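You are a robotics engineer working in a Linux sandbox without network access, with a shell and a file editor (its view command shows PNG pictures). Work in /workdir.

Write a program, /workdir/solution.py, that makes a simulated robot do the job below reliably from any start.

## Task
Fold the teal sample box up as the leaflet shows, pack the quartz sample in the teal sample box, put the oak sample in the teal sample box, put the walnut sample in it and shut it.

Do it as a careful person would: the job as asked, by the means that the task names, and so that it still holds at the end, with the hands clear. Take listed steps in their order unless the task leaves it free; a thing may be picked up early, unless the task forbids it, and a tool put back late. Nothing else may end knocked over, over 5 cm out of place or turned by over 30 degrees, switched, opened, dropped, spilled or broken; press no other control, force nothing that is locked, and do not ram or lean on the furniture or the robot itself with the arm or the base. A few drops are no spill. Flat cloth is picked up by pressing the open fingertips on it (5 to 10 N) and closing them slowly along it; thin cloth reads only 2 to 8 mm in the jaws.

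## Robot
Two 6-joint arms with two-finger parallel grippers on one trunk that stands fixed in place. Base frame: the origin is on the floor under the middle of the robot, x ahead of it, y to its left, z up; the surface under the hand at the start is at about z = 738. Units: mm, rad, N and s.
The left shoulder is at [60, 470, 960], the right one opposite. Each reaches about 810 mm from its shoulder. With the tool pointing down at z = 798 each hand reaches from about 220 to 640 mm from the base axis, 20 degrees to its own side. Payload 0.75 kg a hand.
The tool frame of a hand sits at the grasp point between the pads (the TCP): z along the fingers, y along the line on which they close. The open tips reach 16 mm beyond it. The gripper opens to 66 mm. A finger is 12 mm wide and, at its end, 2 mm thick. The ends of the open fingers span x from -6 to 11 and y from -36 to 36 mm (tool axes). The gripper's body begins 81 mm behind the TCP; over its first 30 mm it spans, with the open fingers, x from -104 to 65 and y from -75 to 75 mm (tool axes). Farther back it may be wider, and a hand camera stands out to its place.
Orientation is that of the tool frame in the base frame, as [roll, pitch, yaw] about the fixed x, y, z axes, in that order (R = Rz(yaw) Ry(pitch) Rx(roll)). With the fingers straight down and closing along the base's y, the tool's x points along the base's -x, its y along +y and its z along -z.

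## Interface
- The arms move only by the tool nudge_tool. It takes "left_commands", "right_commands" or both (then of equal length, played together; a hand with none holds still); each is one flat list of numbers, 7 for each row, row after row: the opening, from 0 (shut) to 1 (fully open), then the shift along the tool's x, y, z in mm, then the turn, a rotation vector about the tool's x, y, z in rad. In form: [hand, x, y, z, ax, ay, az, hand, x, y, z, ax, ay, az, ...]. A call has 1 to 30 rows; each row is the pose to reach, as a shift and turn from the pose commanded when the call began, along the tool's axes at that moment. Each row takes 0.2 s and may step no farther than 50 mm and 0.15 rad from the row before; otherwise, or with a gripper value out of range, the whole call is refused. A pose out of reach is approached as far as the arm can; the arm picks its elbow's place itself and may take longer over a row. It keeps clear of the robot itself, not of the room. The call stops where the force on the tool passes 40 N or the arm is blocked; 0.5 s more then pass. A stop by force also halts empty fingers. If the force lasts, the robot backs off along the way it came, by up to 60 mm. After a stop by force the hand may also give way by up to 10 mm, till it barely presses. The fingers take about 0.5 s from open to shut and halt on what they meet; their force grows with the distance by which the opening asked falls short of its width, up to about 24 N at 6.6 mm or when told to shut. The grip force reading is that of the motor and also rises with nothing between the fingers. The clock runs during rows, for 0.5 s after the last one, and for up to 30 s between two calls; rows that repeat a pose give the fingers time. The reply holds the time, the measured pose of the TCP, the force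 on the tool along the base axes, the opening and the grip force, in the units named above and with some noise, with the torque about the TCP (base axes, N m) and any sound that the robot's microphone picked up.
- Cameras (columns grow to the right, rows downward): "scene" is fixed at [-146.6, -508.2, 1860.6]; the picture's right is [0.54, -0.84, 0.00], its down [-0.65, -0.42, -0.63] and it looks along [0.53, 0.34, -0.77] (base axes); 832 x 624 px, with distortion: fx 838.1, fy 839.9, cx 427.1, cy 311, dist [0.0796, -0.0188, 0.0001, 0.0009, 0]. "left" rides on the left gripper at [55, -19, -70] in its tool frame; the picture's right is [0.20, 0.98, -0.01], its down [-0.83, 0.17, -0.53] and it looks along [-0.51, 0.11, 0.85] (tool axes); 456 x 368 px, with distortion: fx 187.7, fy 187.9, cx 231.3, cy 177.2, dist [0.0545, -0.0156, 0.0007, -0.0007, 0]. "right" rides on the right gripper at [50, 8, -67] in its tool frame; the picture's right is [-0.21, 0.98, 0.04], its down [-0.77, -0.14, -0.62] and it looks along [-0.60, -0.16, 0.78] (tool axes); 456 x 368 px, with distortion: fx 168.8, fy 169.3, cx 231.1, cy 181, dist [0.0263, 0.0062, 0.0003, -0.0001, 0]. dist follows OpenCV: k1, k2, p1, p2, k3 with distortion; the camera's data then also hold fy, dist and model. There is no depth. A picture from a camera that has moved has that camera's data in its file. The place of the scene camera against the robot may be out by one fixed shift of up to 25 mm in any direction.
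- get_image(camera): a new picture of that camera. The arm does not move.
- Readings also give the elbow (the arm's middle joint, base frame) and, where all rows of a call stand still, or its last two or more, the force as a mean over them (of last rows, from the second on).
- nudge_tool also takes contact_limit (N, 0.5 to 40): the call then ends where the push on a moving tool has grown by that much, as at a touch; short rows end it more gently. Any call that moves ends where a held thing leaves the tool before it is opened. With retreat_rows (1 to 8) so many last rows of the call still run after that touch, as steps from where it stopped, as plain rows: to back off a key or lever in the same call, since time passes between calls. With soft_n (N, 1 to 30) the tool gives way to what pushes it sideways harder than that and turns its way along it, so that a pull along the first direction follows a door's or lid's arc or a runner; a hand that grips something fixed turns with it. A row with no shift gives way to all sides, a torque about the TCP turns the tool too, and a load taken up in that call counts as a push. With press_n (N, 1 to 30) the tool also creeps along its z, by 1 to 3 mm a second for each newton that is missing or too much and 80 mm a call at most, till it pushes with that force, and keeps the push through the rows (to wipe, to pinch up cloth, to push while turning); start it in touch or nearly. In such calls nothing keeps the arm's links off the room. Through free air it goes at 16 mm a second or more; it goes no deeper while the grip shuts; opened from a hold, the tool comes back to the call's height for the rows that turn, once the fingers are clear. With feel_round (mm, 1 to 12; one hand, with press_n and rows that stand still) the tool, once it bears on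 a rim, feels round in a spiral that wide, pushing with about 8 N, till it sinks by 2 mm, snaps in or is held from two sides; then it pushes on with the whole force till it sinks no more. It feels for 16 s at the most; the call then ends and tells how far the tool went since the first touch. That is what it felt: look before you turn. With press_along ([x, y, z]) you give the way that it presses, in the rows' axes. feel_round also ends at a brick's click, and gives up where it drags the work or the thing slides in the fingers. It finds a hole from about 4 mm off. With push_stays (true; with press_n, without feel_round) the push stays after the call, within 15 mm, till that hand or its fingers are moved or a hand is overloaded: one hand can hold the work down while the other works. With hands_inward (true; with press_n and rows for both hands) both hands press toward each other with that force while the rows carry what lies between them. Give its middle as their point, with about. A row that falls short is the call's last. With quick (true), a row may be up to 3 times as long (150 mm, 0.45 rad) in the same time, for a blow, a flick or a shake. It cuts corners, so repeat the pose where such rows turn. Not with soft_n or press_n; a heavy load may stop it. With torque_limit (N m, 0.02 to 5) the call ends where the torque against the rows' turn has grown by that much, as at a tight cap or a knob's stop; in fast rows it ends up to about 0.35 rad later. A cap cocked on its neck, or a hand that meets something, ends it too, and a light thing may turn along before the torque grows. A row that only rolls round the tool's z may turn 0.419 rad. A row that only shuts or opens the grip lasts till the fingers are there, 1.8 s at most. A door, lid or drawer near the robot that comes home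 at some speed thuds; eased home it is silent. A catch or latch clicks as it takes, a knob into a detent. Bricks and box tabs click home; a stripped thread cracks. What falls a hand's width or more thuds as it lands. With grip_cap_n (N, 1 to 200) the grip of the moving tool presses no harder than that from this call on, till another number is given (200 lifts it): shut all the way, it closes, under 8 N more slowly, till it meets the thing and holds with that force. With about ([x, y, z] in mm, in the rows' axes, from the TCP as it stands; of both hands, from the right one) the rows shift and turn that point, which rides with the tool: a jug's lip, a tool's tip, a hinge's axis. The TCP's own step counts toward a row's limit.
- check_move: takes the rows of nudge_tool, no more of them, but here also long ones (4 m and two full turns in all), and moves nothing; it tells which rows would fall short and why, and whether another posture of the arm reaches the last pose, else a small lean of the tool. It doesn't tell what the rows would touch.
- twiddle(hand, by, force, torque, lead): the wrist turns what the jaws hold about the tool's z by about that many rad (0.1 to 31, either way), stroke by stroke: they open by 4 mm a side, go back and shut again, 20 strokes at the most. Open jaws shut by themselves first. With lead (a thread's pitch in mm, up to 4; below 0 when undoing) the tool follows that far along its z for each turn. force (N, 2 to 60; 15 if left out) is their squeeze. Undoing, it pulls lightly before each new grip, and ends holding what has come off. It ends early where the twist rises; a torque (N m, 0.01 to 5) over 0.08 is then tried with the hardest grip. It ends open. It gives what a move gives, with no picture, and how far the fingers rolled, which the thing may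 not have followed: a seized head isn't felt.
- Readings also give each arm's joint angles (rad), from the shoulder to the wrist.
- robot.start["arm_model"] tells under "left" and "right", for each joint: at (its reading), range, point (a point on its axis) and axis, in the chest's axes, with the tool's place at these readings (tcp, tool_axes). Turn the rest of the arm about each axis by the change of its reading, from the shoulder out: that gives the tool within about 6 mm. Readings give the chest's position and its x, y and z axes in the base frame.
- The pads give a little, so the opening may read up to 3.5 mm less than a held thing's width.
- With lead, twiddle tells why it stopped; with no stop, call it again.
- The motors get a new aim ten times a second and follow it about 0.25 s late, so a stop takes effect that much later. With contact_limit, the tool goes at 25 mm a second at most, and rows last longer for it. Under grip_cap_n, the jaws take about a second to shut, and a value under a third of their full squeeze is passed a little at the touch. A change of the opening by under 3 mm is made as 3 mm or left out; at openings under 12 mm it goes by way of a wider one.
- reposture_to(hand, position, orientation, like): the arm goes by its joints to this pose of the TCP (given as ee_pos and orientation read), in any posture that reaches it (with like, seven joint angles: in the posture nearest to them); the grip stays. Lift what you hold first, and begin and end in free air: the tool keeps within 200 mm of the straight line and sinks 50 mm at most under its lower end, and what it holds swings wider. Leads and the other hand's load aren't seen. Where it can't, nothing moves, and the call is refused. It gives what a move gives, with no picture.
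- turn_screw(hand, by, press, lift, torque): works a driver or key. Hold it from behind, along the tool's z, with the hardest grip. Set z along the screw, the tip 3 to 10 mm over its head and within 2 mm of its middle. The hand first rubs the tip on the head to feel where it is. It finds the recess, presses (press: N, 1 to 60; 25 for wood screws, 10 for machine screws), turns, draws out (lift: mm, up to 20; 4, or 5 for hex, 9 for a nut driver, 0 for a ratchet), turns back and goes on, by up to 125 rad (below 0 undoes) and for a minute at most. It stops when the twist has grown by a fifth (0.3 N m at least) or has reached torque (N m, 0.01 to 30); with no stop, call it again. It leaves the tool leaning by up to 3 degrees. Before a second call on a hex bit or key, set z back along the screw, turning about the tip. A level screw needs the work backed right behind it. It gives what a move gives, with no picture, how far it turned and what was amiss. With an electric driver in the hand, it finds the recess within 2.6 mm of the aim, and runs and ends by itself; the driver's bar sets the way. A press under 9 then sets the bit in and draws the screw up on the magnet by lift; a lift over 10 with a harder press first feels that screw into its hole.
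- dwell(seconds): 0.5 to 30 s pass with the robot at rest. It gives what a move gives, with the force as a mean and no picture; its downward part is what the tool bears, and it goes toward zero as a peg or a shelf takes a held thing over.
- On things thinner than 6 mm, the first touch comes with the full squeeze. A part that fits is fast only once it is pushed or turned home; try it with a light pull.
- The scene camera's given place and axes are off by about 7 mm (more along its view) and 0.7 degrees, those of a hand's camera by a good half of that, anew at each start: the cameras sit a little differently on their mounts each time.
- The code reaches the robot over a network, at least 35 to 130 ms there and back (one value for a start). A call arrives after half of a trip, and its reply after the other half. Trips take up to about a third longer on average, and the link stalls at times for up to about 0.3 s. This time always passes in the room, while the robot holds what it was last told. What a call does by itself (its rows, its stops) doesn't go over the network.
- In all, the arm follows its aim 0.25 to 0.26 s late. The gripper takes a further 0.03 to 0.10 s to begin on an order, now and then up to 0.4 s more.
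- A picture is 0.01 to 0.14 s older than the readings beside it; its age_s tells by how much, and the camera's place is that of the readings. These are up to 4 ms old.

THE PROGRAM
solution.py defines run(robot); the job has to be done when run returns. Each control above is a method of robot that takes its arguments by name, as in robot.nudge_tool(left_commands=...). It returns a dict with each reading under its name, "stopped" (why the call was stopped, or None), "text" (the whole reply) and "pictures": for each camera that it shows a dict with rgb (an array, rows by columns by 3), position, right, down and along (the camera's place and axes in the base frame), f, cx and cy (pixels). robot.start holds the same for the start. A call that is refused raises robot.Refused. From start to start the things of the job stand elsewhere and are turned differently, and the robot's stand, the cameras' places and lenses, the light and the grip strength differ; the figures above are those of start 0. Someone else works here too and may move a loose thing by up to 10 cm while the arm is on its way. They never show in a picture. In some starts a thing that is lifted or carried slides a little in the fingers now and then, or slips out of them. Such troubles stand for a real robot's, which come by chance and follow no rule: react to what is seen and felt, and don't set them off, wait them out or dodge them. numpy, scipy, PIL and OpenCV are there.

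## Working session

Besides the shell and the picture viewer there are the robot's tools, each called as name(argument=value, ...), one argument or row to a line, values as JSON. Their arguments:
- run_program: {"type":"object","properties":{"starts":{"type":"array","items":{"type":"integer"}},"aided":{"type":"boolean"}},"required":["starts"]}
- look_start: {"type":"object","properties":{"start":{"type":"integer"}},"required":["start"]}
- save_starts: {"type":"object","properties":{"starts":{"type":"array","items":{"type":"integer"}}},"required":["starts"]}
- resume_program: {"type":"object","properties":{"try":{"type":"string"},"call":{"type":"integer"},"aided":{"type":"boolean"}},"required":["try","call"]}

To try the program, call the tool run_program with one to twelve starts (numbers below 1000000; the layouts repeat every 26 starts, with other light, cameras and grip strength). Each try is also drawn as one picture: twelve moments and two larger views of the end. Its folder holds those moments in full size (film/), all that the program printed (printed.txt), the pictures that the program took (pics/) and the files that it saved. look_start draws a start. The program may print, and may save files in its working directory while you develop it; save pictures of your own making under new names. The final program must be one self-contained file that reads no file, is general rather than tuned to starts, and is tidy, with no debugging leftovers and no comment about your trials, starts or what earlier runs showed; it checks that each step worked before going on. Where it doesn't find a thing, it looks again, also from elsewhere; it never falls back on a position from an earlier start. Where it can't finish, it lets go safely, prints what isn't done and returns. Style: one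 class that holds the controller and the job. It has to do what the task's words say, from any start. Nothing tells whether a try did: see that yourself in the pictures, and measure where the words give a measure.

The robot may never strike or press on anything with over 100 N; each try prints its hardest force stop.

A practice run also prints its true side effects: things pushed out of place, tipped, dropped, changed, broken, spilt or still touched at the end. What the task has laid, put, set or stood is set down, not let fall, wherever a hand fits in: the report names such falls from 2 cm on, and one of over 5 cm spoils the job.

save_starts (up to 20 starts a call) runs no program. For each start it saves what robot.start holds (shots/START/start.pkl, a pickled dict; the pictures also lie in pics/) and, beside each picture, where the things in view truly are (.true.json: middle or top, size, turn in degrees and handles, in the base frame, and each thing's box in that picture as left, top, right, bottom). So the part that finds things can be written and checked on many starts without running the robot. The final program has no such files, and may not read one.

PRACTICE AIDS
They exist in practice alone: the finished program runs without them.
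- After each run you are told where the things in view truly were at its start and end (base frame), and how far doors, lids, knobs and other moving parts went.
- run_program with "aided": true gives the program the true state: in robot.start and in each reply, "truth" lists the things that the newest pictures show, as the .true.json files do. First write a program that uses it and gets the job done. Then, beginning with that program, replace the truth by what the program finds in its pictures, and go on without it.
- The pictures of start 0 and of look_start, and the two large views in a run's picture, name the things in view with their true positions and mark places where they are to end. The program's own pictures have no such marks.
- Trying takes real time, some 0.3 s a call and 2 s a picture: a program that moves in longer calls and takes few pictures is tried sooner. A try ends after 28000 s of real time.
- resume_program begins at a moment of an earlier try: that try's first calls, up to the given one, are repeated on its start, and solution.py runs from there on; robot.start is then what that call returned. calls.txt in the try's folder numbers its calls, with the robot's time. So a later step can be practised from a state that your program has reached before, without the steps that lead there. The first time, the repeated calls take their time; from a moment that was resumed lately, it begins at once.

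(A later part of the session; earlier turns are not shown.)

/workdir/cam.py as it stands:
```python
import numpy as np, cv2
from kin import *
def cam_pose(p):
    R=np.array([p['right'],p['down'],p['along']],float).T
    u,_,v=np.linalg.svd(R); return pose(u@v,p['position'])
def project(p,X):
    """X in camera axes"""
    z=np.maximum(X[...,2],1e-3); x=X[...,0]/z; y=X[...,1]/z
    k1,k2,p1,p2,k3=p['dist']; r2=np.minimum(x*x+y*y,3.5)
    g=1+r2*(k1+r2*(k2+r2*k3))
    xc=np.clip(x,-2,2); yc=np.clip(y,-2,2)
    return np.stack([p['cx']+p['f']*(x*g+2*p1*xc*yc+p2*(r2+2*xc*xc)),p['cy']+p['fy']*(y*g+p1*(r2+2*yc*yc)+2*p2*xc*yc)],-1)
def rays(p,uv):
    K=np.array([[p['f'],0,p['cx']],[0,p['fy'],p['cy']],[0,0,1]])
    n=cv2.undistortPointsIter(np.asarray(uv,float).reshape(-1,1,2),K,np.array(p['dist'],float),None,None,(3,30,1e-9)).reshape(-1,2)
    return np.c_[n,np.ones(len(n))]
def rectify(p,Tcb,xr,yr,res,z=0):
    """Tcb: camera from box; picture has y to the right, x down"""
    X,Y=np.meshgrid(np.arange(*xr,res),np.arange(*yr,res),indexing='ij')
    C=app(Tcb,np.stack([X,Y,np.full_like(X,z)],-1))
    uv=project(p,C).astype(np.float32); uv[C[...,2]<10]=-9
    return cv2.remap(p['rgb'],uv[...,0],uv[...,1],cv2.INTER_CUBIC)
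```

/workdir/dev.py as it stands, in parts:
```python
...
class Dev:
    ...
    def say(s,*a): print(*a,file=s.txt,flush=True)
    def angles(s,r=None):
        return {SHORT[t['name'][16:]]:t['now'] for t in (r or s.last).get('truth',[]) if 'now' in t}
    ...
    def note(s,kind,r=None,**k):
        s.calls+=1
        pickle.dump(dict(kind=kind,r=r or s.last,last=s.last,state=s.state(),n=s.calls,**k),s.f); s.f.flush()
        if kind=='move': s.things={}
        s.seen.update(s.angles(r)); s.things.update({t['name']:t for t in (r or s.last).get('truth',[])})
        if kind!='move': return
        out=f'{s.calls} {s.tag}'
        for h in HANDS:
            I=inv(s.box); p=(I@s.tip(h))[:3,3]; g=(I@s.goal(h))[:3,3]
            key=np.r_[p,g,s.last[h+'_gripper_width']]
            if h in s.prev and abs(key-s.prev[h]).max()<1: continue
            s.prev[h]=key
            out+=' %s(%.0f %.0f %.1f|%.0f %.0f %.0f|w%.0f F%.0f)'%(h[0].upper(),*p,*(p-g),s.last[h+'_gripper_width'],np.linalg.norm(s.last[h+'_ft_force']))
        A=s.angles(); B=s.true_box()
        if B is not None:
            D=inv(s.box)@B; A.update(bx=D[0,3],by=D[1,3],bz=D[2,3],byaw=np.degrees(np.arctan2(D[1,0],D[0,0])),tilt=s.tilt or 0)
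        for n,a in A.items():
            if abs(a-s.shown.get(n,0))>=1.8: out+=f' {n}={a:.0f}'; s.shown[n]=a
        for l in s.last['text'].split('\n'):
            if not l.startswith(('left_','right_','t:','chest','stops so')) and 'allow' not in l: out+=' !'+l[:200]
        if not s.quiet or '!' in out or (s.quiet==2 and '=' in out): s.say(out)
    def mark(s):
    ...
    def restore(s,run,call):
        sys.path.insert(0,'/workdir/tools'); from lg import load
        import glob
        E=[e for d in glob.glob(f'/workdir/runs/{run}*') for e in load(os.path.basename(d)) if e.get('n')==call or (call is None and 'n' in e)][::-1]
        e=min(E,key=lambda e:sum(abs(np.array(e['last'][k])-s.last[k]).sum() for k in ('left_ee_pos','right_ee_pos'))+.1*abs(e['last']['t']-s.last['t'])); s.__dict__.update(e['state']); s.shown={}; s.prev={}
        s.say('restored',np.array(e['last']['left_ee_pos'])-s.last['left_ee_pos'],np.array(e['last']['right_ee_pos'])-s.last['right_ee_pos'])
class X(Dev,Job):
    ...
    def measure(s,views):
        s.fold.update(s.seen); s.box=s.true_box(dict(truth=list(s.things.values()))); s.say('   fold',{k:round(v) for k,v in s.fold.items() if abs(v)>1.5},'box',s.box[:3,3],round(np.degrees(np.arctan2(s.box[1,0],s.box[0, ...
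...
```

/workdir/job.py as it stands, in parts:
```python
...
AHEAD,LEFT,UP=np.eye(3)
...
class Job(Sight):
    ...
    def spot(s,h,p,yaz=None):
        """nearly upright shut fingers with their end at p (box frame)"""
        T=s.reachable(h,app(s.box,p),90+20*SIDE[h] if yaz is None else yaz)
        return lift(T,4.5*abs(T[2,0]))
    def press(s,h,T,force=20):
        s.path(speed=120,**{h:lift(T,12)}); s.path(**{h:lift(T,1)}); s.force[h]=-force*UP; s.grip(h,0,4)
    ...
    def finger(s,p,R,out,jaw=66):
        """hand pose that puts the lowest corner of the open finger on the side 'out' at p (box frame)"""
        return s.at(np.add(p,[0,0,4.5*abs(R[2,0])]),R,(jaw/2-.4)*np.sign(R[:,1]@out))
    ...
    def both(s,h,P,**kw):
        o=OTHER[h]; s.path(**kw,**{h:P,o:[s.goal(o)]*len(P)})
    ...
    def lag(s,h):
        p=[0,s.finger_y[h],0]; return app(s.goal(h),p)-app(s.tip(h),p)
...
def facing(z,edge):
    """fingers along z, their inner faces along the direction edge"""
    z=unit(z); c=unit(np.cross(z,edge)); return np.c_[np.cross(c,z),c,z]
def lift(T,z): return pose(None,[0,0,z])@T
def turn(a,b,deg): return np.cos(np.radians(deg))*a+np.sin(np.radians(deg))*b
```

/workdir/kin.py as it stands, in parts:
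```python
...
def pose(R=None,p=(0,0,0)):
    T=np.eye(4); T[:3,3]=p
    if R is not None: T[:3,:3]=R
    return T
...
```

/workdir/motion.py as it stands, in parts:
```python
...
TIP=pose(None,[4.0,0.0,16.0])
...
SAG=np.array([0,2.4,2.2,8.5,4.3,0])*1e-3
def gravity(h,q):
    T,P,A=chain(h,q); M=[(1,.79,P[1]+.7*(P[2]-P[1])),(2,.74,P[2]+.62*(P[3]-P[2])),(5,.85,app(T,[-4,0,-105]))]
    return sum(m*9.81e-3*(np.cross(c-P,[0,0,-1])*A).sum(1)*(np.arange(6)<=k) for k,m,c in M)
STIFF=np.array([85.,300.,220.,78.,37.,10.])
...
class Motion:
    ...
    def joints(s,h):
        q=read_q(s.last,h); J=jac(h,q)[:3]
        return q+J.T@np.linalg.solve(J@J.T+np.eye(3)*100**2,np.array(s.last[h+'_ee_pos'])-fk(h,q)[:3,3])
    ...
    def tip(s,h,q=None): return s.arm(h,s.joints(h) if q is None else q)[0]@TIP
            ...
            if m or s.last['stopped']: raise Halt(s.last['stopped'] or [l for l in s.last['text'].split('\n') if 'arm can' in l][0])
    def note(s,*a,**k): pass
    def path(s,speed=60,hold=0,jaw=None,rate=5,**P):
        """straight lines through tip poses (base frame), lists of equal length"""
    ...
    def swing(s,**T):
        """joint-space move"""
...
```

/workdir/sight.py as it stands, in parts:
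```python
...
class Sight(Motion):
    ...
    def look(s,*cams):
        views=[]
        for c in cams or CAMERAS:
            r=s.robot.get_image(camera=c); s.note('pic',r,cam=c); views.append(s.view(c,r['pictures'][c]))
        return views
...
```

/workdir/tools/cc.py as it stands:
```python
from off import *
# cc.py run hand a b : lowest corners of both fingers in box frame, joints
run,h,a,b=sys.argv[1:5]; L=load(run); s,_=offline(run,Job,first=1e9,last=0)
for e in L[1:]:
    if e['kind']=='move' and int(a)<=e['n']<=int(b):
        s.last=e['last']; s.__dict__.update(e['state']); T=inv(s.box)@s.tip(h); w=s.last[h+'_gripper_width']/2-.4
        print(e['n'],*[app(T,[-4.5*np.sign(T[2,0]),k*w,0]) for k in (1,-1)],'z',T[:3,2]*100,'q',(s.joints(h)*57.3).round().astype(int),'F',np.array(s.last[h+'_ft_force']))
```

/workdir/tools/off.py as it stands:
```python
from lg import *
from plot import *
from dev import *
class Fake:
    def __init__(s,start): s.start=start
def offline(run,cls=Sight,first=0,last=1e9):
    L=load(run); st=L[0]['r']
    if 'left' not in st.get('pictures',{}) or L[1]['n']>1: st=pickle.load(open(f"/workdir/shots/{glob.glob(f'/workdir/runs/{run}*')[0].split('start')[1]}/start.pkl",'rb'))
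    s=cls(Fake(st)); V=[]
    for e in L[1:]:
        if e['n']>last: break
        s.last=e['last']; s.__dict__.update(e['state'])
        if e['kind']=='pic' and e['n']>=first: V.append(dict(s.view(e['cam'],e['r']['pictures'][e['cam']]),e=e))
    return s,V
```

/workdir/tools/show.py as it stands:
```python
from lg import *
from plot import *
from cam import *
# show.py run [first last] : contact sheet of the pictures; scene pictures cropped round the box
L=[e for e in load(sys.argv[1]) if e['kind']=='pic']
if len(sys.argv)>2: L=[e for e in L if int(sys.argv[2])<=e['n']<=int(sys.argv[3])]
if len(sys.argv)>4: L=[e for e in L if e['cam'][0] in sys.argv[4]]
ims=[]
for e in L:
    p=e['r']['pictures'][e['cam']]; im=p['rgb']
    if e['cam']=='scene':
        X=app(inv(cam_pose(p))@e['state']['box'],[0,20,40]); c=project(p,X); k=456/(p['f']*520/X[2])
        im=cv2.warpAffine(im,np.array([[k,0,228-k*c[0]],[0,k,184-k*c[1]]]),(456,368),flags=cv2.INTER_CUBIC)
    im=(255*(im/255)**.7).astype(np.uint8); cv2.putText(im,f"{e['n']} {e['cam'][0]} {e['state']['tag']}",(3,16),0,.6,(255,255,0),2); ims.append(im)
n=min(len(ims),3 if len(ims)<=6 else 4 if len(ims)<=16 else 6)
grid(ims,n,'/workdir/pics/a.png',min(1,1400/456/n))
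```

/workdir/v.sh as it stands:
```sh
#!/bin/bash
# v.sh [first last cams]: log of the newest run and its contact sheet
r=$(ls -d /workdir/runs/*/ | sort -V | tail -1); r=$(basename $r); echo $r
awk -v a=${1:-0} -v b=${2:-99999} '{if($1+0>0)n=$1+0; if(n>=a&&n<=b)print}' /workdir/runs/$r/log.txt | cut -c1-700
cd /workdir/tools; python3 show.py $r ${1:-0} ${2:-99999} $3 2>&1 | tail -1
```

```bash
cd /workdir && ./v.sh
```

```text
039_start19
restored [-0.1  0.1  0.1] [-0.5  0.2  0. ]
260 fw L(-1 59 80.6|-1 -1 -1|w0 F13) R(1 -181 80.3|1 -1 -1|w66 F3) Rfe=86 Lfe=78 Rs=87 Ls=85 Rbe=-24 Lbe=-12
261 fw L(0 59 12.1|0 -1 -1|w0 F4)
262 fw L(-0 59 0.9|-0 -1 -2|w0 F4)
263 fw
264 fw R(1 -181 23.1|1 0 1|w66 F4)
265 fw R(3 -178 12.1|3 -4 4|w66 F19)
266 fw R(5 -173 12.1|5 -0 4|w66 F20)
267 fw R(5 -172 18.2|1 1 -0|w66 F10) fw=2
268 fw L(1 60 0.5|1 0 -2|w0 F28) R(5 -171 24.4|1 1 1|w66 F10) iw=3 wt=4
269 fw R(6 -169 35.7|2 2 3|w66 F10) iw=6 wt=7 fw=7
270 fw R(-2 -147 59.0|-6 20 8|w66 F6) wt=-0 iw=0 fw=0
271 fw R(-2 -135 83.8|-6 19 8|w66 F5)
272 fw R(-2 -37 101.5|-2 5 2|w66 F11)
275 fw R(3 -171 84.8|3 -0 1|w66 F10)
276 fw R(1 -171 155.1|1 -0 1|w66 F5)
277 fw L(-1 60 0.6|-1 0 -2|w0 F6)
278 fw L(-2 61 113.2|-2 1 1|w0 F5)
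279 fw L(-20 154 150.1|0 -1 0|w66 F9) R(-19 -96 149.2|1 -1 -1|w66 F2)
   fold {'Ls': 85, 'Lfe': 78, 'Lbe': -12, 'Rs': 87, 'Rfe': 86, 'Rbe': -24} box [434.9   5.9 748.7] 0.1
282 MARK
283 fw L(0 60 80.0|0 -0 -1|w0 F13) R(1 -181 80.7|1 -1 -0|w66 F2)
284 fw L(-1 59 12.8|-1 -1 -1|w0 F4)
285 fw L(-1 59 1.9|-1 -1 -1|w0 F4)
286 fw L(-1 60 0.8|-1 -0 -2|w0 F23)
287 fw R(1 -181 22.7|1 -1 0|w66 F3)
288 fw R(4 -178 11.9|4 -4 4|w66 F18)
289 fw R(5 -173 11.9|5 -0 4|w66 F19)
290 fw R(4 -173 16.9|0 0 -1|w66 F10) fw=2
291 fw R(5 -172 23.7|1 0 0|w66 F11) iw=2 wt=3
292 fw R(0 -154 39.9|-4 17 7|w66 F4) wt=0 iw=0 fw=-0
293 fw R(-0 -147 58.0|-4 20 7|w66 F6)
294 fw R(-2 -133 82.7|-6 20 7|w66 F5)
295 fw R(-2 -37 100.9|-2 5 1|w66 F11)
298 fw R(1 -171 85.8|0 -1 2|w66 F10)
299 fw R(1 -171 154.9|1 -0 1|w66 F4)
300 fw
301 fw L(-1 60 112.7|-1 -0 0|w0 F5)
302 fw L(-20 155 149.2|0 -0 -1|w66 F10) R(-18 -95 149.7|2 -0 -0|w66 F3)
   fold {'Ls': 85, 'Lfe': 78, 'Lbe': -12, 'Rs': 87, 'Rfe': 86, 'Rbe': -24} box [435.1   6.4 748.7] -0.1
305 MARK
306 fw L(-1 60 79.8|-1 -0 -2|w0 F13) R(1 -182 79.6|1 -1 -1|w66 F3)
307 fw L(-1 59 13.4|-1 -1 -0|w0 F2)
308 fw L(-1 59 1.8|-1 -1 -1|w0 F3)
309 fw L(-1 59 0.5|-1 -1 -2|w0 F24)
310 fw R(1 -180 23.8|1 1 1|w66 F2)
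311 fw R(4 -177 11.8|4 -3 4|w66 F21)
312 fw R(5 -173 12.1|5 -0 4|w66 F18)
313 fw R(5 -173 17.1|0 0 -1|w66 F11) fw=3
314 fw R(5 -172 23.4|1 1 -0|w66 F10) iw=2 wt=3
315 fw R(6 -170 34.8|2 1 2|w66 F9) iw=6 wt=6 fw=7
316 fw R(7 -162 54.8|2 4 4|w66 F8) iw=11 wt=12 fw=12
317 fw R(-0 -133 83.0|-4 21 7|w66 F6) wt=0 fw=1 iw=0
318 fw R(-2 -36 103.2|-2 6 3|w66 F11)
321 fw R(2 -170 85.8|2 0 2|w66 F11)
322 fw R(1 -170 155.2|1 0 1|w66 F5)
323 fw
324 fw L(-2 60 113.1|-2 -0 1|w0 F4)
325 fw L(-20 155 150.0|0 -0 0|w66 F9) R(-19 -96 149.8|1 -1 -0|w66 F3)
   fold {'Ls': 85, 'Lfe': 78, 'Lbe': -12, 'Rs': 86, 'Rfe': 86, 'Rbe': -24} box [435.1   7.2 748.7] 0.1
328 MARK
329 roll L(-1 65 80.2|-1 0 -1|w0 F13) R(2 -210 122.2|2 0 2|w0 F10)
330 roll L(-0 65 12.4|-0 0 -1|w0 F4)
331 roll L(0 65 1.7|0 0 -1|w0 F3)
332 roll
333 roll R(1 -200 50.5|1 0 0|w0 F3)
334 roll R(1 -166 62.4|1 -1 0|w0 F8)
335 roll R(1 -144 77.8|1 -0 0|w20 F5)
336 roll R(2 -116 84.6|2 0 1|w40 F9)
337 roll R(1 -98 74.9|1 2 1|w55 F7)
338 roll R(2 -85 58.2|2 0 1|w61 F6)
339 roll R(-0 -75 42.6|-0 1 1|w58 F11)
340 roll R(0 -74 29.1|0 1 0|w48 F11)
341 roll R(2 -80 20.5|2 -0 1|w36 F10)
342 roll R(1 -87 13.5|1 0 1|w22 F10)
343 roll R(2 -90 10.8|2 0 1|w15 F11)
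346 roll R(1 -93 10.5|1 0 0|w0 F10)
349 roll R(1 -93 10.5|1 0 0|w40 F11)
350 roll R(1 -93 111.7|1 -0 2|w40 F4)
351 roll
352 roll L(-1 64 111.2|-1 -1 -1|w0 F4)
353 roll L(-20 155 150.2|-0 -0 0|w66 F10) R(-19 -95 151.2|1 -0 1|w66 F10)
   fold {'Ls': 85, 'Lfe': 78, 'Lbe': -12, 'Rs': 86, 'Rfe': 86, 'Rbe': -24} box [434.7   7.5 748.7] 0.3
356 MARK
```

```bash
cd /workdir && python3 - <<'E'
t=open('motion.py').read()
t=t.replace("    def note(s,*a,**k): pass","""    def felt(s,h):
        \"\"\"force that the fingertip exerts, from how far the joints with little friction are bent\"\"\"
        q=s.joints(h); bend=ik(h,s.cmd[h],q)[0]+SAG*gravity(h,q)-q; w=1/np.array([.3,3.9,1.8,.3,.15,.1])
        J=jac(h,q+s.off[h],TIP[:3,3]+[0,s.finger_y[h],0])[:3].T*1e-3
        return np.linalg.lstsq(J*w[:,None],STIFF*bend*w,rcond=None)[0]
    def note(s,*a,**k): pass""")
open('motion.py','w').write(t)
t=open('dev.py').read()
t=t.replace("""|w%.0f F%.0f)'%(h[0].upper(),*p,*(p-g),s.last[h+'_gripper_width'],np.linalg.norm(s.last[h+'_ft_force']))""","""|w%.0f F%.0f %.0f %.0f)'%(h[0].upper(),*p,*(p-g),s.last[h+'_gripper_width'],*(I[:3,:3]@s.felt(h)))""").replace("key=np.r_[p,g,s.last[h+'_gripper_width']]","key=np.r_[p,g,s.last[h+'_gripper_width'],s.felt(h)/2]")
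t=t.replace("if not s.quiet or '!' in out or (s.quiet==2 and '=' in out): s.say(out)","s.line=out.replace('-0 ','0 ').replace('-0|','0|')\n        if not s.quiet or '!' in out or (s.quiet==2 and '=' in out): s.say(s.line)")
open('dev.py','w').write(t)
E
cat > solution.py <<'E'
import sys; sys.path.insert(0,'/workdir')
from dev import *
@guarded
def run(s):
    s.restore('035',134); s.quiet=1; s.measure(s.look('scene'))
    h,o='right','left'; out=-AHEAD; c=np.array([-91.5,-70,0]); s.finger_y[h]=0.
    s.jaw={h:0.,o:0.}; P=s.spot(o,[-20,85,1.5],90+75*SIDE[h])
    first=True
    for lean,push,down in ((0,8,8),(0,8,3),(-6,8,8),(10,8,8),(0,5,8),(10,5,12),(20,8,12),(0,12,8)):
        R=facing(turn(-UP,-out,lean),-LEFT)
        at=lambda a,r,z:s.at(c+(53+r)*turn(out,UP,a)+z*UP,R)
        if first: s.swing(**{o:lift(P,80),h:at(0,7,70)}); s.press(o,P); first=False
        s.path(speed=120,**{h:at(0,7,12)}); s.measure(s.look('scene',h)); s.path(speed=25,**{h:[at(0,6,1),at(0,3,-2),at(0,0,-2)]})
        rep=f'lean {lean} push {push} down {down}:'
        def tell(): return ' [%.1f %.1f|%.0f %.0f %.0f|%.0f]'%(*(inv(s.box)@s.tip(h))[[0,2],3],*s.felt(h),s.angles().get('Ls',-99))
        rep+=tell()
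        s.push(h,-push*out); s.both(h,[at(0,0,-2)],hold=1); rep+=tell()
        s.push(h,-push*out-down*UP); s.both(h,[at(0,0,-2)],hold=2); rep+=tell()
        D=pose(None,-s.lag(h)*[0,0,1])
        s.push(h,-push*out+2*UP); s.both(h,[D@at(2,0,-2)],hold=2); rep+=tell()
        s.both(h,[D@at(10,0,-2)],speed=20); rep+=tell()+' ->'
        for p in np.arange(push-1.5,0,-1.5):
            if s.angles().get('Ls',0)<2: break
            s.push(h,-p*out+2*UP); s.both(h,[D@at(10,0,-2)]); rep+=' %.1f:%.0f'%(s.felt(h)[0],s.angles().get('Ls',-99))
        s.say(s.calls,rep)
        s.push(h,0*UP); s.both(h,[at(10,10,0)])
E
```

```text
(no output)
```

resume_program(
  try="035_start19",
  call=134,
  aided=true,
)

```text
start 19: the program ran to its end; ended at 284 s after 79 calls; force stops 0; side effects: sample box is still touched; picture: runs/040_start19/film.png
truly, at the start (base frame, mm): teal sample box middle [288.0, -67.0, 750.0], turned 15.0 degrees; quartz sample middle [581.0, -213.0, 759.0], turned -159.0 degrees; teal sample box inside top [288.0, -65.0, 752.0], turned 15.0 degrees; oak sample middle [245.0, -330.0, 759.0], turned 161.0 degrees; walnut sample middle [474.0, -443.0, 759.0], turned 27.0 degrees; teal sample box right side middle [402.0, -37.0, 750.0], turned to 0.0 degrees (shut 90.0, open 0.0); teal sample box right back ear middle [370.0, 81.0, 750.0], turned to 0.0 degrees (shut 90.0, open 0.0); teal sample box back wall middle [257.0, 51.0, 750.0], turned to -0.0 degrees (shut 90.0, open 0.0); teal sample box right front ear middle [433.0, -156.0, 750.0], turned to -0.0 degrees (shut 90.0, open 0.0); teal sample box front wall middle [319.0, -185.0, 750.0], turned to -0.0 degrees (shut 90.0, open 0.0); teal sample box left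 side middle [175.0, -97.0, 750.0], turned to 0.0 degrees (shut 90.0, open 0.0); teal sample box right lid wing middle [330.0, 195.0, 750.0], turned to 0.0 degrees (shut 90.0, open 0.0); teal sample box wall top middle [327.0, -213.0, 750.0], turned to -0.0 degrees (shut 90.0, open 0.0); teal sample box lid middle [227.0, 165.0, 750.0], turned to 0.0 degrees (shut 90.0, open 0.0); teal sample box inner wall middle [334.0, -241.0, 750.0], turned to 0.0 degrees (shut 90.0, open 0.0); teal sample box left front ear middle [206.0, -215.0, 750.0], turned to -0.0 degrees (shut 90.0, open 0.0)
truly, at the end (base frame, mm): teal sample box middle [441.0, 16.0, 750.0], turned 6.0 degrees; quartz sample middle [581.0, -213.0, 759.0], turned -159.0 degrees; teal sample box inside top [441.0, 18.0, 752.0], turned 6.0 degrees; oak sample middle [245.0, -330.0, 759.0], turned 161.0 degrees; walnut sample middle [474.0, -443.0, 759.0], turned 27.0 degrees; teal sample box back wall middle [428.0, 138.0, 750.0], turned to 0.0 degrees (shut 90.0, open 0.0); teal sample box left side middle [325.0, 4.0, 751.0], turned to 0.4 degrees (shut 90.0, open 0.0); teal sample box left front ear middle [339.0, -118.0, 751.0], turned to 0.0 degrees (shut 90.0, open 0.0); teal sample box left back ear middle [312.0, 125.0, 751.0], turned to 0.1 degrees (shut 90.0, open 0.0); teal sample box right back ear middle [533.0, 146.0, 775.0], turned to -24.3 degrees (shut 90.0, open 0.0); teal sample box right side middle [534.0, 27.0, 776.0], turned to 86.0 degrees (shut 90.0, open 0.0); teal sample box lid middle [415.0, 254.0, 750.0], turned to -0.0 degrees (shut 90.0, open 0.0); teal sample box front wall middle [455.0, -105.0, 750.0], turned to 0.0 degrees (shut 90.0, open 0.0); teal sample box left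 lid wing middle [308.0, 246.0, 750.0], turned to 0.1 degrees (shut 90.0, open 0.0); teal sample box wall top middle [458.0, -134.0, 750.0], turned to 0.2 degrees (shut 90.0, open 0.0); teal sample box right lid wing middle [521.0, 269.0, 750.0], turned to 0.0 degrees (shut 90.0, open 0.0)
truly, parts that move: teal sample box right side turns from 90 (shut) to 0 (open) degrees: 0 at the start, 0 to 86.1 on the way, 86 at the end; teal sample box right back ear turns from 90 (shut) to 0 (open) degrees: 0 at the start, -24.4 to 0 on the way, -24.3 at the end; teal sample box back wall turns from 90 (shut) to 0 (open) degrees: -0 at the start, -0 to -0 on the way, 0 at the end; teal sample box right front ear turns from 90 (shut) to 0 (open) degrees: -0 at the start, -23.1 to -0 on the way, -23.1 at the end; teal sample box front wall turns from 90 (shut) to 0 (open) degrees: -0 at the start, -0 to -0 on the way, 0 at the end; teal sample box left side turns from 90 (shut) to 0 (open) degrees: 0 at the start, 0 to 6.6 on the way, 0.4 at the end; teal sample box right lid wing turns from 90 (shut) to 0 (open) degrees: 0 at the start, 0 to 0 on the way, 0 at the end; teal sample box wall top turns from 90 (shut) to 0 (open) degrees: -0 at the start, -0 to 0.2 on the way, 0.2 at the end
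```

```bash
cd /workdir && ./v.sh | grep -v fold
```

```text
040_start19
restored [-0.1  0.1 -0.3] [0.2 0.  0. ]
148 lean 0 push 8 down 8: [-148.6 0.4|2 1 -5|0] [-145.4 0.2|9 -1 -4|0] [-145.1 0.2|9 -1 -12|-0] [-142.0 1.4|7 -2 10|1] [-117.2 15.6|-1 1 7|1] ->
157 lean 0 push 8 down 3: [-146.6 0.3|2 0 -6|1] [-143.5 0.2|9 0 -7|1] [-143.2 0.2|8 -0 -9|1] [-141.4 2.1|7 -1 6|3] [-120.8 16.2|1 1 1|0] ->
167 lean -6 push 8 down 8: [-147.8 0.5|2 1 -3|0] [-143.0 0.4|8 0 -5|0] [-142.8 0.3|8 0 -13|0] [-141.5 1.2|7 -1 8|1] [-140.4 6.3|7 -1 10|7] -> -0.4:0
176 lean 10 push 8 down 8: [-147.8 0.3|3 1 -3|0] [-142.8 0.6|8 0 -8|0] [-142.4 0.6|8 -0 -13|0] [-142.2 2.7|7 -1 3|3] [-117.8 17.3|-2 0 7|1] ->
185 lean 0 push 5 down 8: [-147.1 0.2|1 0 -3|1] [-143.2 0.2|5 0 -6|1] [-143.2 0.2|6 1 -16|1] [-142.9 1.6|5 0 5|2] [-127.0 14.7|-1 0 7|1] ->
194 lean 10 push 5 down 12: [-145.8 0.4|3 2 -6|1] [-142.7 0.6|6 1 -8|1] [-142.4 0.6|6 1 -19|1] [-142.4 2.5|4 -1 5|3] [-132.0 14.0|1 -0 3|0] ->
203 lean 20 push 8 down 12: [-146.4 0.9|2 2 -7|0] [-142.4 0.9|8 1 -8|0] [-142.1 0.8|8 1 -20|0] [-141.6 2.1|6 -1 6|2] [-122.1 16.2|-2 -0 2|1] ->
212 lean 0 push 12 down 8: [-147.6 0.3|2 1 -7|1] [-142.8 0.1|13 1 -9|1] [-142.6 0.2|13 1 -16|1] [-135.8 1.5|9 -0 6|2] [-123.8 14.0|5 -1 4|0] ->
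```

```bash
cd /workdir && sed -i "s/,'F',np.array(s.last\[h+'_ft_force'\]))/,'F',s.felt(h),{SHORT[t['name'][16:]]:t['now'] for t in s.last.get('truth',[]) if 'now' in t and SHORT[t['name'][16:]] in sys.argv[5:]})/" tools/cc.py && cd tools && for r in "265 270" "288 292" "311 317"; do python3 cc.py 039 right $r fw wt iw; done; grep -n "Ls" ../runs/038_start19/log.txt | head -40 | cut -c1-200
```

```text
265 [   8.4 -147.1   22.9] [   6.8 -208.6    1.2] z [  0.2  33.3 -94.3] q [31 35 98 27 41 16] F [ 1.8  4.5 -8.4] {'iw': -0.0, 'wt': 0.2, 'fw': -0.0}
266 [   0.6 -142.1   23. ] [  -0.5 -203.5    1.1] z [  0.7  33.6 -94.2] q [31 36 97 27 41 16] F [  1.3  10.7 -10.3] {'iw': -0.0, 'wt': 0.1, 'fw': -0.0}
267 [   0.2 -141.5   29.1] [  -0.1 -202.9    7.2] z [  0.2  33.6 -94.2] q [31 35 97 27 42 16] F [-0.6  6.6  5.9] {'iw': 0.8, 'wt': 1.1, 'fw': 2.5}
268 [  10.3 -140.8   35.4] [   9.6 -202.2   13.4] z [  0.1  33.7 -94.2] q [31 35 96 26 43 17] F [-0.   7.4  2.9] {'iw': 3.1, 'wt': 3.5, 'fw': 3.7}
269 [   1.9 -138.5   46.8] [   1.2 -199.8   24.6] z [  0.9  34.  -94. ] q [32 33 96 26 44 18] F [-0.9  7.1  2.8] {'iw': 5.9, 'wt': 6.6, 'fw': 6.9}
270 [  -7.  -116.6   70.5] [  -5.1 -177.1   47.3] z [  1.   35.9 -93.3] q [34 31 95 25 46 19] F [-0.3 -0.2  2.4] {'wt': -0.1, 'iw': 0.1, 'fw': 0.0}
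288 [   9.3 -146.9   22.7] [   7.4 -208.4    1.1] z [  0.1  33.1 -94.4] q [31 36 97 27 42 16] F [ 2.4  5.  -8.8] {'iw': 0.1, 'wt': -0.1, 'fw': 0.0}
289 [   0.6 -142.    22.9] [  -0.5 -203.4    0.9] z [  0.9  33.7 -94.2] q [31 36 96 27 41 15] F [  0.8  10.2 -10.1] {'iw': 0.1, 'wt': -0.1, 'fw': 0.0}
290 [   9.3 -141.8   27.8] [   8.7 -203.3    6. ] z [ -0.1  33.5 -94.2] q [31 36 96 27 43 15] F [-0.4  7.1  4.6] {'iw': 0.4, 'wt': 0.7, 'fw': 2.1}
291 [  10.  -141.3   34.7] [   9.1 -202.7   12.7] z [  0.2  33.8 -94.1] q [31 35 96 26 43 16] F [-0.7  7.   3.3] {'iw': 2.5, 'wt': 2.9, 'fw': 3.6}
292 [  -5.1 -123.5   51.2] [  -3.8 -184.2   28.4] z [  0.8  35.1 -93.6] q [33 34 95 26 44 17] F [0.1 1.3 3.1] {'wt': 0.2, 'iw': 0.4, 'fw': -0.0}
311 [   9.  -146.3   22.6] [   7.1 -207.7    1. ] z [  0.4  33.2 -94.3] q [31 36 97 27 41 16] F [ 1.6  4.  -6.3] {'iw': 0.4, 'wt': 0.2, 'fw': 0.0}
312 [  10.4 -142.5   23.1] [   8.8 -203.9    1. ] z [  0.9  33.8 -94.1] q [31 36 96 27 41 16] F [  1.   10.6 -12.5] {'iw': 0.4, 'wt': 0.2, 'fw': -0.0}
313 [   9.6 -142.1   28. ] [   8.9 -203.5    6.2] z [ -0.3  33.4 -94.2] q [31 36 96 26 43 16] F [0.2 7.6 3.7] {'iw': 0.4, 'wt': 0.7, 'fw': 2.6}
314 [  10.4 -141.4   34.3] [   9.6 -202.8   12.4] z [  0.1  33.6 -94.2] q [31 35 96 26 43 16] F [-0.4  7.2  3.5] {'iw': 2.5, 'wt': 2.9, 'fw': 3.9}
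315 [   2.  -139.2   45.8] [   1.2 -200.6   23.7] z [  0.5  33.9 -94.1] q [31 34 95 25 44 17] F [-0.6  7.6  2.2] {'iw': 5.8, 'wt': 6.4, 'fw': 6.7}
316 [   2.2 -131.6   66. ] [   1.9 -192.8   43.6] z [  0.8  34.4 -93.9] q [32 32 94 24 47 19] F [-0.2  7.1 -0.3] {'iw': 11.2, 'wt': 12.2, 'fw': 12.3}
317 [  -5.4 -102.9   94.6] [  -3.9 -163.4   71.1] z [  1.5  36.2 -93.2] q [35 30 91 23 49 23] F [-0.6 -0.2  2.2] {'wt': 0.1, 'fw': 0.6, 'iw': 0.2}
3:136 Ls L(50 -12 82.2|0 -2 -0|w0 F7) R(-116 -59 78.2|2 1 -0|w66 F9) Rs=86 Rfe=-23 Rbe=-24
4:143 Ls L(46 -6 1.4|-4 4 -2|w0 F26) R(-112 -55 9.5|-2 5 3|w66 F20) bx=-3 by=3
5:144 Ls R(-112 -55 11.0|-2 5 0|w66 F14) Ls=2
6:145 Ls R(-68 -67 43.8|36 -11 8|w66 F4) Ls=0
7:148 Ls L(48 -9 2.3|-2 1 -1|w0 F12) R(-121 -54 119.0|1 1 2|w66 F5) bx=-1 by=0
9:161 Ls L(46 -5 1.6|-4 5 -2|w0 F27) R(-114 -56 9.2|-4 4 3|w66 F22) bx=-4 by=4
10:166 Ls L(49 -9 2.2|-1 1 -1|w0 F8) bx=-1 by=1
12:182 Ls L(46 -7 1.8|-4 3 -2|w0 F23) R(-119 -57 47.8|3 1 1|w66 F11) bx=-3 by=3
13:184 Ls L(49 -11 2.5|-1 -1 -1|w0 F4) bx=-0 by=-0
15:197 Ls L(46 -5 1.7|-4 5 -2|w0 F25) R(-112 -56 9.2|-3 4 3|w66 F22) bx=-3 by=3
16:198 Ls R(-112 -56 10.3|-2 4 -0|w66 F15) Ls=3
17:199 Ls R(-105 -56 34.2|-1 1 -1|w66 F14) Ls=32
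18:200 Ls R(-121 -56 47.9|0 1 1|w66 F10) Ls=12
19:202 Ls L(50 -10 2.2|-0 -0 -1|w0 F10) bx=1 by=-2
20:   fold {'Ls': 12, 'Rs': 86, 'Rfe': -23, 'Rbe': -24} box [436.9   1.9 748.7] -1.2
21:211 Ls L(49 -9 2.1|-1 1 -1|w0 F27) R(-112 -59 79.7|2 0 -0|w66 F9) bx=-2 by=2
22:215 Ls R(-99 -53 28.6|-3 7 2|w66 F9) Ls=37
23:216 Ls R(-62 -53 42.1|-2 7 3|w66 F12) Ls=89
24:217 Ls L(47 -6 1.5|-3 4 -2|w0 F23) R(-40 -55 37.3|-2 7 2|w66 F11) Ls=124
25:218 Ls L(45 -3 1.9|-5 7 -2|w0 F19) R(-30 -56 29.2|-6 7 9|w66 F9) Lfe=-13 Ls=142 Lbe=-13 by=4
26:219 Ls R(-29 -56 28.0|-5 7 8|w66 F12) Lfe=-24 Ls=145 Lbe=-24
27:220 Ls Lfe=-28 Ls=147 Lbe=-28
28:222 Ls R(-83 -59 36.1|1 1 1|w66 F10) Lfe=-12 Ls=84 Lbe=-12
29:   fold {'Ls': 84, 'Lfe': -12, 'Lbe': -12, 'Rs': 86, 'Rfe': -23, 'Rbe': -24} box [436.1   5.3 748.7] -0.7
35:   fold {'Ls': 84, 'Lfe': -12, 'Lbe': -12, 'Rs': 87, 'Rfe': 86, 'Rbe': -24} box [435.9   3.9 748.7] -0.5
37:247 Lfe L(-93 26 24.3|-2 1 -4|w2 F3) Ls=90 Rs=87
40:254 Lfe L(-94 27 24.5|-2 2 -3|w50 F2) Ls=85
41:   fold {'Ls': 85, 'Lfe': 78, 'Lbe': -12, 'Rs': 87, 'Rfe': 86, 'Rbe': -24} box [435.1   4.9 748.7] -0.6
```

```bash
cd /workdir && cat > solution.py <<'E'
import sys; sys.path.insert(0,'/workdir')
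from dev import *
@guarded
def run(s):
    s.restore('038',259); s.quiet=1
    h,o='right','left'; out=-LEFT; c=np.array([0,-96.5,0])
    s.jaw={h:66.,o:0.}; P=s.spot(o,[0,60,1.5],90+75*SIDE[h])
    first=True
    for lean,side,yaw,push in ((20,0,0,8),(20,15,0,8),(20,0,15,8),(20,-25,0,8),(8,0,0,8),(35,0,0,8),(35,-15,0,8),(45,0,0,8),(20,0,0,5)):
        R=rz(np.radians(yaw))@ry(np.radians(-side))@facing(turn(-UP,-out,lean),-AHEAD); s.finger_y[h]=32.6*np.sign(R[:,1]@out)
        at=lambda a,r,z=0:s.finger(c+(108+r)*turn(out,UP,a)+z*UP,R,out)
        if first: s.swing(**{o:lift(P,80),h:at(0,7,70)}); s.press(o,P); first=False
        s.path(speed=120,**{h:at(0,7,12)}); s.measure(s.look('scene',h))
        rep=f'lean {lean} side {side} yaw {yaw} push {push}:'
        for k in range(3):
            s.path(speed=120,**{h:at(0,7,10)}); s.path(speed=25,**{h:[at(0,6,1),at(0,3,-2),at(0,0,-2)]})
            s.push(h,-push*out-2*UP); s.both(h,[at(0,-1,-2)],hold=2); D=pose(None,-s.lag(h)); z0=app(s.tip(h),[0,s.finger_y[h],0])[2]
            s.push(h,-push*out+1.5*UP); rep+=' |'
            for a in (4,9,14,19):
                s.both(h,[D@at(a,-1,-2)],speed=10+a); A=s.angles(); b=np.radians(np.cumsum([A.get(n,0) for n in ('fw','wt','iw')]))
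                slip=app(s.tip(h),[0,s.finger_y[h],0])[2]-z0-np.sin(b)@[51,7,50]
                if slip>4: rep+=' X'; break
                rep+=' %.1f/%.0f'%(slip,s.felt(h)[1])
            s.push(h,0*UP); s.both(h,[at(a,15,0)])
        s.say(s.calls,rep)
E
```

```text
(no output)
```

resume_program(
  try="038_start19",
  call=259,
  aided=true,
)

```text
start 19: the program ran to its end; ended at 663 s after 230 calls; force stops 0; side effects: sample box is still touched; picture: runs/041_start19/film.png
truly, at the start (base frame, mm): teal sample box middle [288.0, -67.0, 750.0], turned 15.0 degrees; quartz sample middle [581.0, -213.0, 759.0], turned -159.0 degrees; teal sample box inside top [288.0, -65.0, 752.0], turned 15.0 degrees; oak sample middle [245.0, -330.0, 759.0], turned 161.0 degrees; walnut sample middle [474.0, -443.0, 759.0], turned 27.0 degrees; teal sample box right side middle [402.0, -37.0, 750.0], turned to 0.0 degrees (shut 90.0, open 0.0); teal sample box right back ear middle [370.0, 81.0, 750.0], turned to 0.0 degrees (shut 90.0, open 0.0); teal sample box back wall middle [257.0, 51.0, 750.0], turned to -0.0 degrees (shut 90.0, open 0.0); teal sample box right front ear middle [433.0, -156.0, 750.0], turned to -0.0 degrees (shut 90.0, open 0.0); teal sample box front wall middle [319.0, -185.0, 750.0], turned to -0.0 degrees (shut 90.0, open 0.0); teal sample box left side middle [175.0, -97.0, 750.0], turned to 0.0 degrees (shut 90.0, open 0.0); teal sample box right lid wing middle [330.0, 195.0, 750.0], turned to 0.0 degrees (shut 90.0, open 0.0); teal sample box wall top middle [327.0, -213.0, 750.0], turned to -0.0 degrees (shut 90.0, open 0.0); teal sample box lid middle [227.0, 165.0, 750.0], turned to 0.0 degrees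 (shut 90.0, open 0.0); teal sample box inner wall middle [334.0, -241.0, 750.0], turned to 0.0 degrees (shut 90.0, open 0.0); teal sample box left front ear middle [206.0, -215.0, 750.0], turned to -0.0 degrees (shut 90.0, open 0.0)
truly, at the end (base frame, mm): teal sample box middle [437.0, 11.0, 750.0], turned 5.0 degrees; quartz sample middle [581.0, -213.0, 759.0], turned -159.0 degrees; teal sample box inside top [437.0, 12.0, 752.0], turned 5.0 degrees; oak sample middle [245.0, -330.0, 759.0], turned 161.0 degrees; walnut sample middle [474.0, -443.0, 759.0], turned 27.0 degrees; teal sample box inner wall middle [452.0, -167.0, 765.0], turned to 0.8 degrees (shut 90.0, open 0.0); teal sample box back wall middle [426.0, 133.0, 750.0], turned to 0.0 degrees (shut 90.0, open 0.0); teal sample box wall top middle [450.0, -139.0, 759.0], turned to 0.7 degrees (shut 90.0, open 0.0); teal sample box front wall middle [447.0, -111.0, 755.0], turned to 9.5 degrees (shut 90.0, open 0.0); teal sample box right side middle [530.0, 19.0, 776.0], turned to 86.5 degrees (shut 90.0, open 0.0); teal sample box left side middle [343.0, 3.0, 776.0], turned to 84.5 degrees (shut 90.0, open 0.0); teal sample box right front ear middle [509.0, -79.0, 778.0], turned to 86.3 degrees (shut 90.0, open 0.0); teal sample box right back ear middle [531.0, 138.0, 775.0], turned to -24.3 degrees (shut 90.0, open 0.0); teal sample box left back ear middle [327.0, 123.0, 775.0], turned to -11.7 degrees (shut 90.0, open 0.0); teal sample box left front ear middle [380.0, -94.0, 779.0], turned to 77.5 degrees (shut 90.0, open 0.0); teal sample box lid middle [416.0, 249.0, 750.0], turned to -0.0 degrees (shut 90.0, open 0.0)
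truly, parts that move: teal sample box right side turns from 90 (shut) to 0 (open) degrees: 0 at the start, 0 to 86.6 on the way, 86.5 at the end; teal sample box right back ear turns from 90 (shut) to 0 (open) degrees: 0 at the start, -24.3 to 0 on the way, -24.3 at the end; teal sample box back wall turns from 90 (shut) to 0 (open) degrees: -0 at the start, -0 to -0 on the way, 0 at the end; teal sample box right front ear turns from 90 (shut) to 0 (open) degrees: -0 at the start, -0 to 86.4 on the way, 86.3 at the end; teal sample box front wall turns from 90 (shut) to 0 (open) degrees: -0 at the start, -0 to 28.4 on the way, 9.5 at the end; teal sample box left side turns from 90 (shut) to 0 (open) degrees: 0 at the start, 0 to 84.7 on the way, 84.5 at the end; teal sample box right lid wing turns from 90 (shut) to 0 (open) degrees: 0 at the start, 0 to 0 on the way, 0 at the end; teal sample box wall top turns from 90 (shut) to 0 (open) degrees: -0 at the start, -0.4 to 11.9 on the way, 0.7 at the end
```

```bash
cd /workdir && ./v.sh | grep -v fold
```

```text
041_start19
restored [0.  0.1 0. ] [-0.3  0.2 -0.1]
288 lean 20 side 0 yaw 0 push 8: | -0.3/7 -0.5/8 X | -0.6/7 -0.5/8 -0.9/8 X | -0.2/7 -0.4/8 X
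314 lean 20 side 15 yaw 0 push 8: | -0.4/4 -0.8/5 -0.9/5 -1.1/5 | -0.6/5 -1.0/7 -0.8/6 -0.7/5 | -0.1/5 -0.4/6 X
340 lean 20 side 0 yaw 15 push 8: | -0.2/7 -0.4/8 X | -0.3/7 -0.9/7 -1.0/8 -0.9/7 | -0.2/7 -0.5/7 -0.5/8 X
358 lean 20 side -25 yaw 0 push 8: | X | X | X
385 lean 8 side 0 yaw 0 push 8: | -0.3/7 -0.7/8 -0.8/8 -0.6/7 | -0.7/8 -0.8/7 -1.0/8 -0.6/7 | -1.0/8 -1.2/7 -1.3/7 -1.6/7
408 lean 35 side 0 yaw 0 push 8: | -0.8/9 X | -1.2/10 X | -14.7/5 -15.4/3 -14.4/3 -13.9/2
435 lean 35 side -15 yaw 0 push 8: | -19.3/2 -19.4/1 -17.6/1 -15.9/2 | -19.6/6 -25.7/2 -24.4/1 -22.5/1 | -19.7/3 -19.6/2 -18.9/1 -17.6/1
462 lean 45 side 0 yaw 0 push 8: | -17.5/-0 -15.7/1 -13.8/1 -13.2/2 | -18.7/0 -17.4/0 -16.0/1 -15.3/1 | -16.3/0 -14.2/1 -12.8/3 -12.4/1
489 lean 20 side 0 yaw 0 push 5: | -17.7/0 -14.7/1 -12.7/1 -11.4/1 | -17.1/0 -13.7/0 -11.8/1 -11.3/1 | -18.8/0 -15.6/1 -13.6/2 -12.0/2
```

```bash
cd /workdir/tools && python3 cc.py 041 right 343 352 fw wt iw; python3 cc.py 041 right 292 296 fw wt iw;  python3 cc.py 041 right 362 366 fw wt iw; python3 cc.py 041 right 389 405 fw wt iw
```

```text
344 [  14.8 -151.7   31.5] [   5.3 -212.5   10.8] z [-38.5  35.2 -85.3] q [25 52 67 29 79 19] F [-0.5  0.1 -3.9] {'iw': 0.0, 'wt': -0.2, 'fw': 0.1}
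345 [  18.4 -147.9   21.9] [   7.8 -209.1    1.9] z [-39.3  34.5 -85.2] q [25 54 65 29 80 21] F [-0.8  2.6 -4.8] {'iw': 0.0, 'wt': -0.2, 'fw': 0.1}
346 [  20.8 -142.8   22.2] [  10.  -203.8    1.9] z [-38.4  35.2 -85.4] q [26 54 64 30 79 21] F [-2.7  8.4 -8.5] {'iw': 0.0, 'wt': -0.2, 'fw': 0.1}
347 [  13.  -121.7   36.4] [   5.  -182.4   14.7] z [-39.4  35.5 -84.8] q [28 54 62 30 81 21] F [ 0.6  0.6 -0.5] {'wt': -0.2, 'iw': 0.0, 'fw': 0.1}
348 [  16.6 -158.8   30.7] [   6.8 -219.8   10.9] z [-40.2  34.  -85. ] q [24 52 66 29 81 19] F [-0.1  0.4 -4.3] {'iw': 0.0, 'wt': -0.2, 'fw': 0.1}
349 [  15.7 -149.1   34.2] [   6.6 -210.    13.7] z [-39.5  34.6 -85.1] q [25 52 66 29 80 19] F [ 1.1  1.3 -1.6] {'iw': 0.0, 'wt': -0.2, 'fw': 0.1}
350 [  18.1 -146.6   21.8] [   7.5 -207.8    1.8] z [-39.4  34.6 -85.2] q [25 54 65 29 80 21] F [-0.3  2.4 -5.7] {'iw': 0.0, 'wt': -0.2, 'fw': 0.1}
351 [  20.2 -142.8   22.1] [   9.7 -203.8    1.6] z [-38.6  35.2 -85.3] q [26 54 64 30 79 21] F [-2.5  8.5 -8.8] {'iw': 0.1, 'wt': -0.2, 'fw': 0.0}
352 [  14.5 -119.9   39. ] [   6.5 -180.4   17.1] z [-38.7  35.8 -85. ] q [28 54 62 30 81 21] F [ 0.3 -0.  -0.9] {'wt': -0.2, 'iw': 0.1, 'fw': 0.0}
292 [  -8.8 -149.6   30.8] [  -3.5 -210.8    9.8] z [ 24.   33.4 -91.1] q [ 34  29 109  25  22  12] F [ 2.7  2.  -7. ] {'iw': 0.3, 'wt': 0.2, 'fw': -0.0}
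293 [  -5.3 -146.9   23. ] [  -1.  -208.3    1.4] z [ 24.4  33.7 -90.9] q [ 34  31 109  27  21  12] F [  6.7   8.3 -16.3] {'iw': 0.3, 'wt': 0.2, 'fw': -0.0}
294 [  -4.4 -142.    23.3] [   0.8 -203.1    1.2] z [ 25.2  34.8 -90.3] q [ 35  31 108  28  20  10] F [  4.2  12.7 -15.5] {'iw': 0.3, 'wt': 0.2, 'fw': 0.0}
295 [  -4.5 -141.7   28.6] [   0.9 -203.     6.9] z [ 24.5  34.3 -90.7] q [ 35  30 108  26  21  12] F [-4.5  4.2 15.9] {'iw': 0.9, 'wt': 1.2, 'fw': 2.2}
296 [  -2.5 -139.7   40.2] [   3.2 -200.8   18.1] z [ 24.9  35.  -90.3] q [ 35  29 107  25  23  13] F [-3.8  5.  11.8] {'iw': 5.1, 'wt': 5.5, 'fw': 4.2}
362 [   7.  -147.    20.6] [   6.9 -211.3   11.4] z [ -1.4  14.1 -99. ] q [34 40 86 10 53 28] F [ 1.5  2.  -8.3] {'iw': 0.1, 'wt': -0.1, 'fw': 0.0}
363 [   8.1 -144.     9.9] [   7.  -208.6    0.7] z [  0.   14.1 -99. ] q [34 41 86 10 51 29] F [ 0.3  2.5 -5.7] {'iw': 0.1, 'wt': -0.1, 'fw': 0.0}
364 [  -0.6 -139.1   10. ] [  -1.5 -203.6    0.6] z [  0.5  14.4 -99. ] q [35 41 85 10 51 30] F [-0.5  8.9 -8.4] {'iw': 0.1, 'wt': -0.1, 'fw': 0.0}
365 [   1.3 -138.5   16.2] [   0.4 -202.9    6.7] z [  0.8  14.6 -98.9] q [35 41 85 10 51 30] F [-1.9  6.5 11.9] {'iw': 0.6, 'wt': 1.0, 'fw': 2.6}
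366 [   2.2 -137.1   27.4] [   1.2 -201.6   17.8] z [  0.6  14.7 -98.9] q [35 40 84 10 53 30] F [-1.1  7.7  7.1] {'iw': 4.4, 'wt': 4.9, 'fw': 5.0}
389 [   5.9 -158.9   45.5] [   5.2 -213.1    9.7] z [  0.1  55.1 -83.5] q [ 23  38  96  47  47 -12] F [-0.8 -0.4  3.9] {'iw': 0.0, 'wt': -0.2, 'fw': 0.5}
390 [   8.7 -155.9   38.7] [   7.8 -208.9    1.6] z [  0.4  57.2 -82. ] q [ 23  39  95  50  47 -14] F [ 2.9  5.1 -1.8] {'iw': 0.0, 'wt': -0.2, 'fw': 0.5}
391 [   9.5 -151.1   39.3] [   8.7 -204.2    1.5] z [  0.5  58.  -81.5] q [ 23  39  95  51  47 -14] F [ 1.3 11.3 -9.1] {'iw': 0.0, 'wt': -0.2, 'fw': 0.5}
392 [   8.9 -150.3   47.4] [   8.6 -203.4    9.6] z [ -0.6  58.1 -81.4] q [ 23  39  94  50  48 -13] F [ 0.5  8.7 -1.9] {'iw': 1.6, 'wt': 1.9, 'fw': 3.0}
393 [  -9.7 -130.    63. ] [  -8.1 -182.4   24.7] z [ -1.7  59.  -80.7] q [ 26  37  94  50  49 -12] F [-0.6 -0.2  1.8] {'wt': 0.5, 'iw': 0.7, 'fw': -0.0}
394 [   7.4 -165.3   58.6] [   6.9 -218.4   21.3] z [ -0.5  57.4 -81.8] q [ 22  36  96  48  49 -13] F [ 1.2  1.3 -4.2] {'iw': 0.7, 'wt': 0.5, 'fw': -0.0}
395 [  -2.9 -157.6   48.6] [  -2.8 -210.8   11.5] z [ -0.2  57.2 -82. ] q [ 23  38  96  49  48 -14] F [ 1.5  1.7 -0.9] {'iw': 0.7, 'wt': 0.5, 'fw': -0.0}
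396 [  10.  -155.6   38.9] [   8.9 -208.7    1.5] z [  0.5  57.6 -81.8] q [ 23  39  95  50  47 -14] F [ 2.9  5.3 -4.6] {'iw': 0.7, 'wt': 0.5, 'fw': -0.0}
397 [   9.4 -151.1   39.6] [   8.7 -204.2    1.8] z [  0.6  58.  -81.4] q [ 23  39  95  51  47 -14] F [ 1.  11.  -9.3] {'iw': 0.6, 'wt': 0.4, 'fw': -0.0}
398 [   9.2 -150.3   47.3] [   8.7 -203.3    9.3] z [ -1.1  58.3 -81.3] q [ 23  39  94  50  49 -13] F [ 1.4  9.6 -4.7] {'iw': 1.5, 'wt': 1.9, 'fw': 3.0}
399 [ -11.4 -128.5   62.1] [  -9.3 -180.8   23.7] z [ -2.3  59.1 -80.6] q [ 26  37  94  50  49 -12] F [-0.4 -0.7  0.8] {'wt': 0.7, 'iw': 0.9, 'fw': 0.1}
400 [   7.4 -165.6   58. ] [   7.4 -218.7   20.7] z [ -0.3  57.5 -81.8] q [ 22  36  96  49  49 -14] F [ 0.4  0.9 -5.3] {'iw': 0.9, 'wt': 0.7, 'fw': 0.1}
401 [   4.7 -158.7   48.4] [   4.7 -212.    11.3] z [ -0.5  57.2 -82. ] q [ 23  38  96  49  48 -14] F [ 1.9  2.3 -1.3] {'iw': 0.9, 'wt': 0.7, 'fw': 0.1}
402 [   8.7 -156.4   39.1] [   7.6 -209.4    1.6] z [  0.4  57.7 -81.7] q [ 23  39  95  51  47 -14] F [ 2.6  5.3 -6.3] {'iw': 0.9, 'wt': 0.7, 'fw': 0.1}
403 [   7.9 -150.1   39.4] [   7.5 -203.1    1.6] z [  0.4  58.1 -81.4] q [ 24  39  95  51  47 -15] F [ 0.7 10.2 -9.2] {'iw': 0.9, 'wt': 0.7, 'fw': 1.0}
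404 [   2.2 -136.7   51.1] [   2.7 -189.5   12.9] z [ -2.1  58.5 -81. ] q [ 25  39  94  50  49 -12] F [1.9 5.2 0.1] {'iw': 4.4, 'wt': 5.1, 'fw': 9.3}
405 [   2.3 -132.9   61.5] [   3.3 -185.7   23.3] z [ -1.5  58.6 -81. ] q [ 25  37  94  49  49 -11] F [0.5 3.3 1.3] {'iw': 6.5, 'wt': 7.5, 'fw': 13.3}
```

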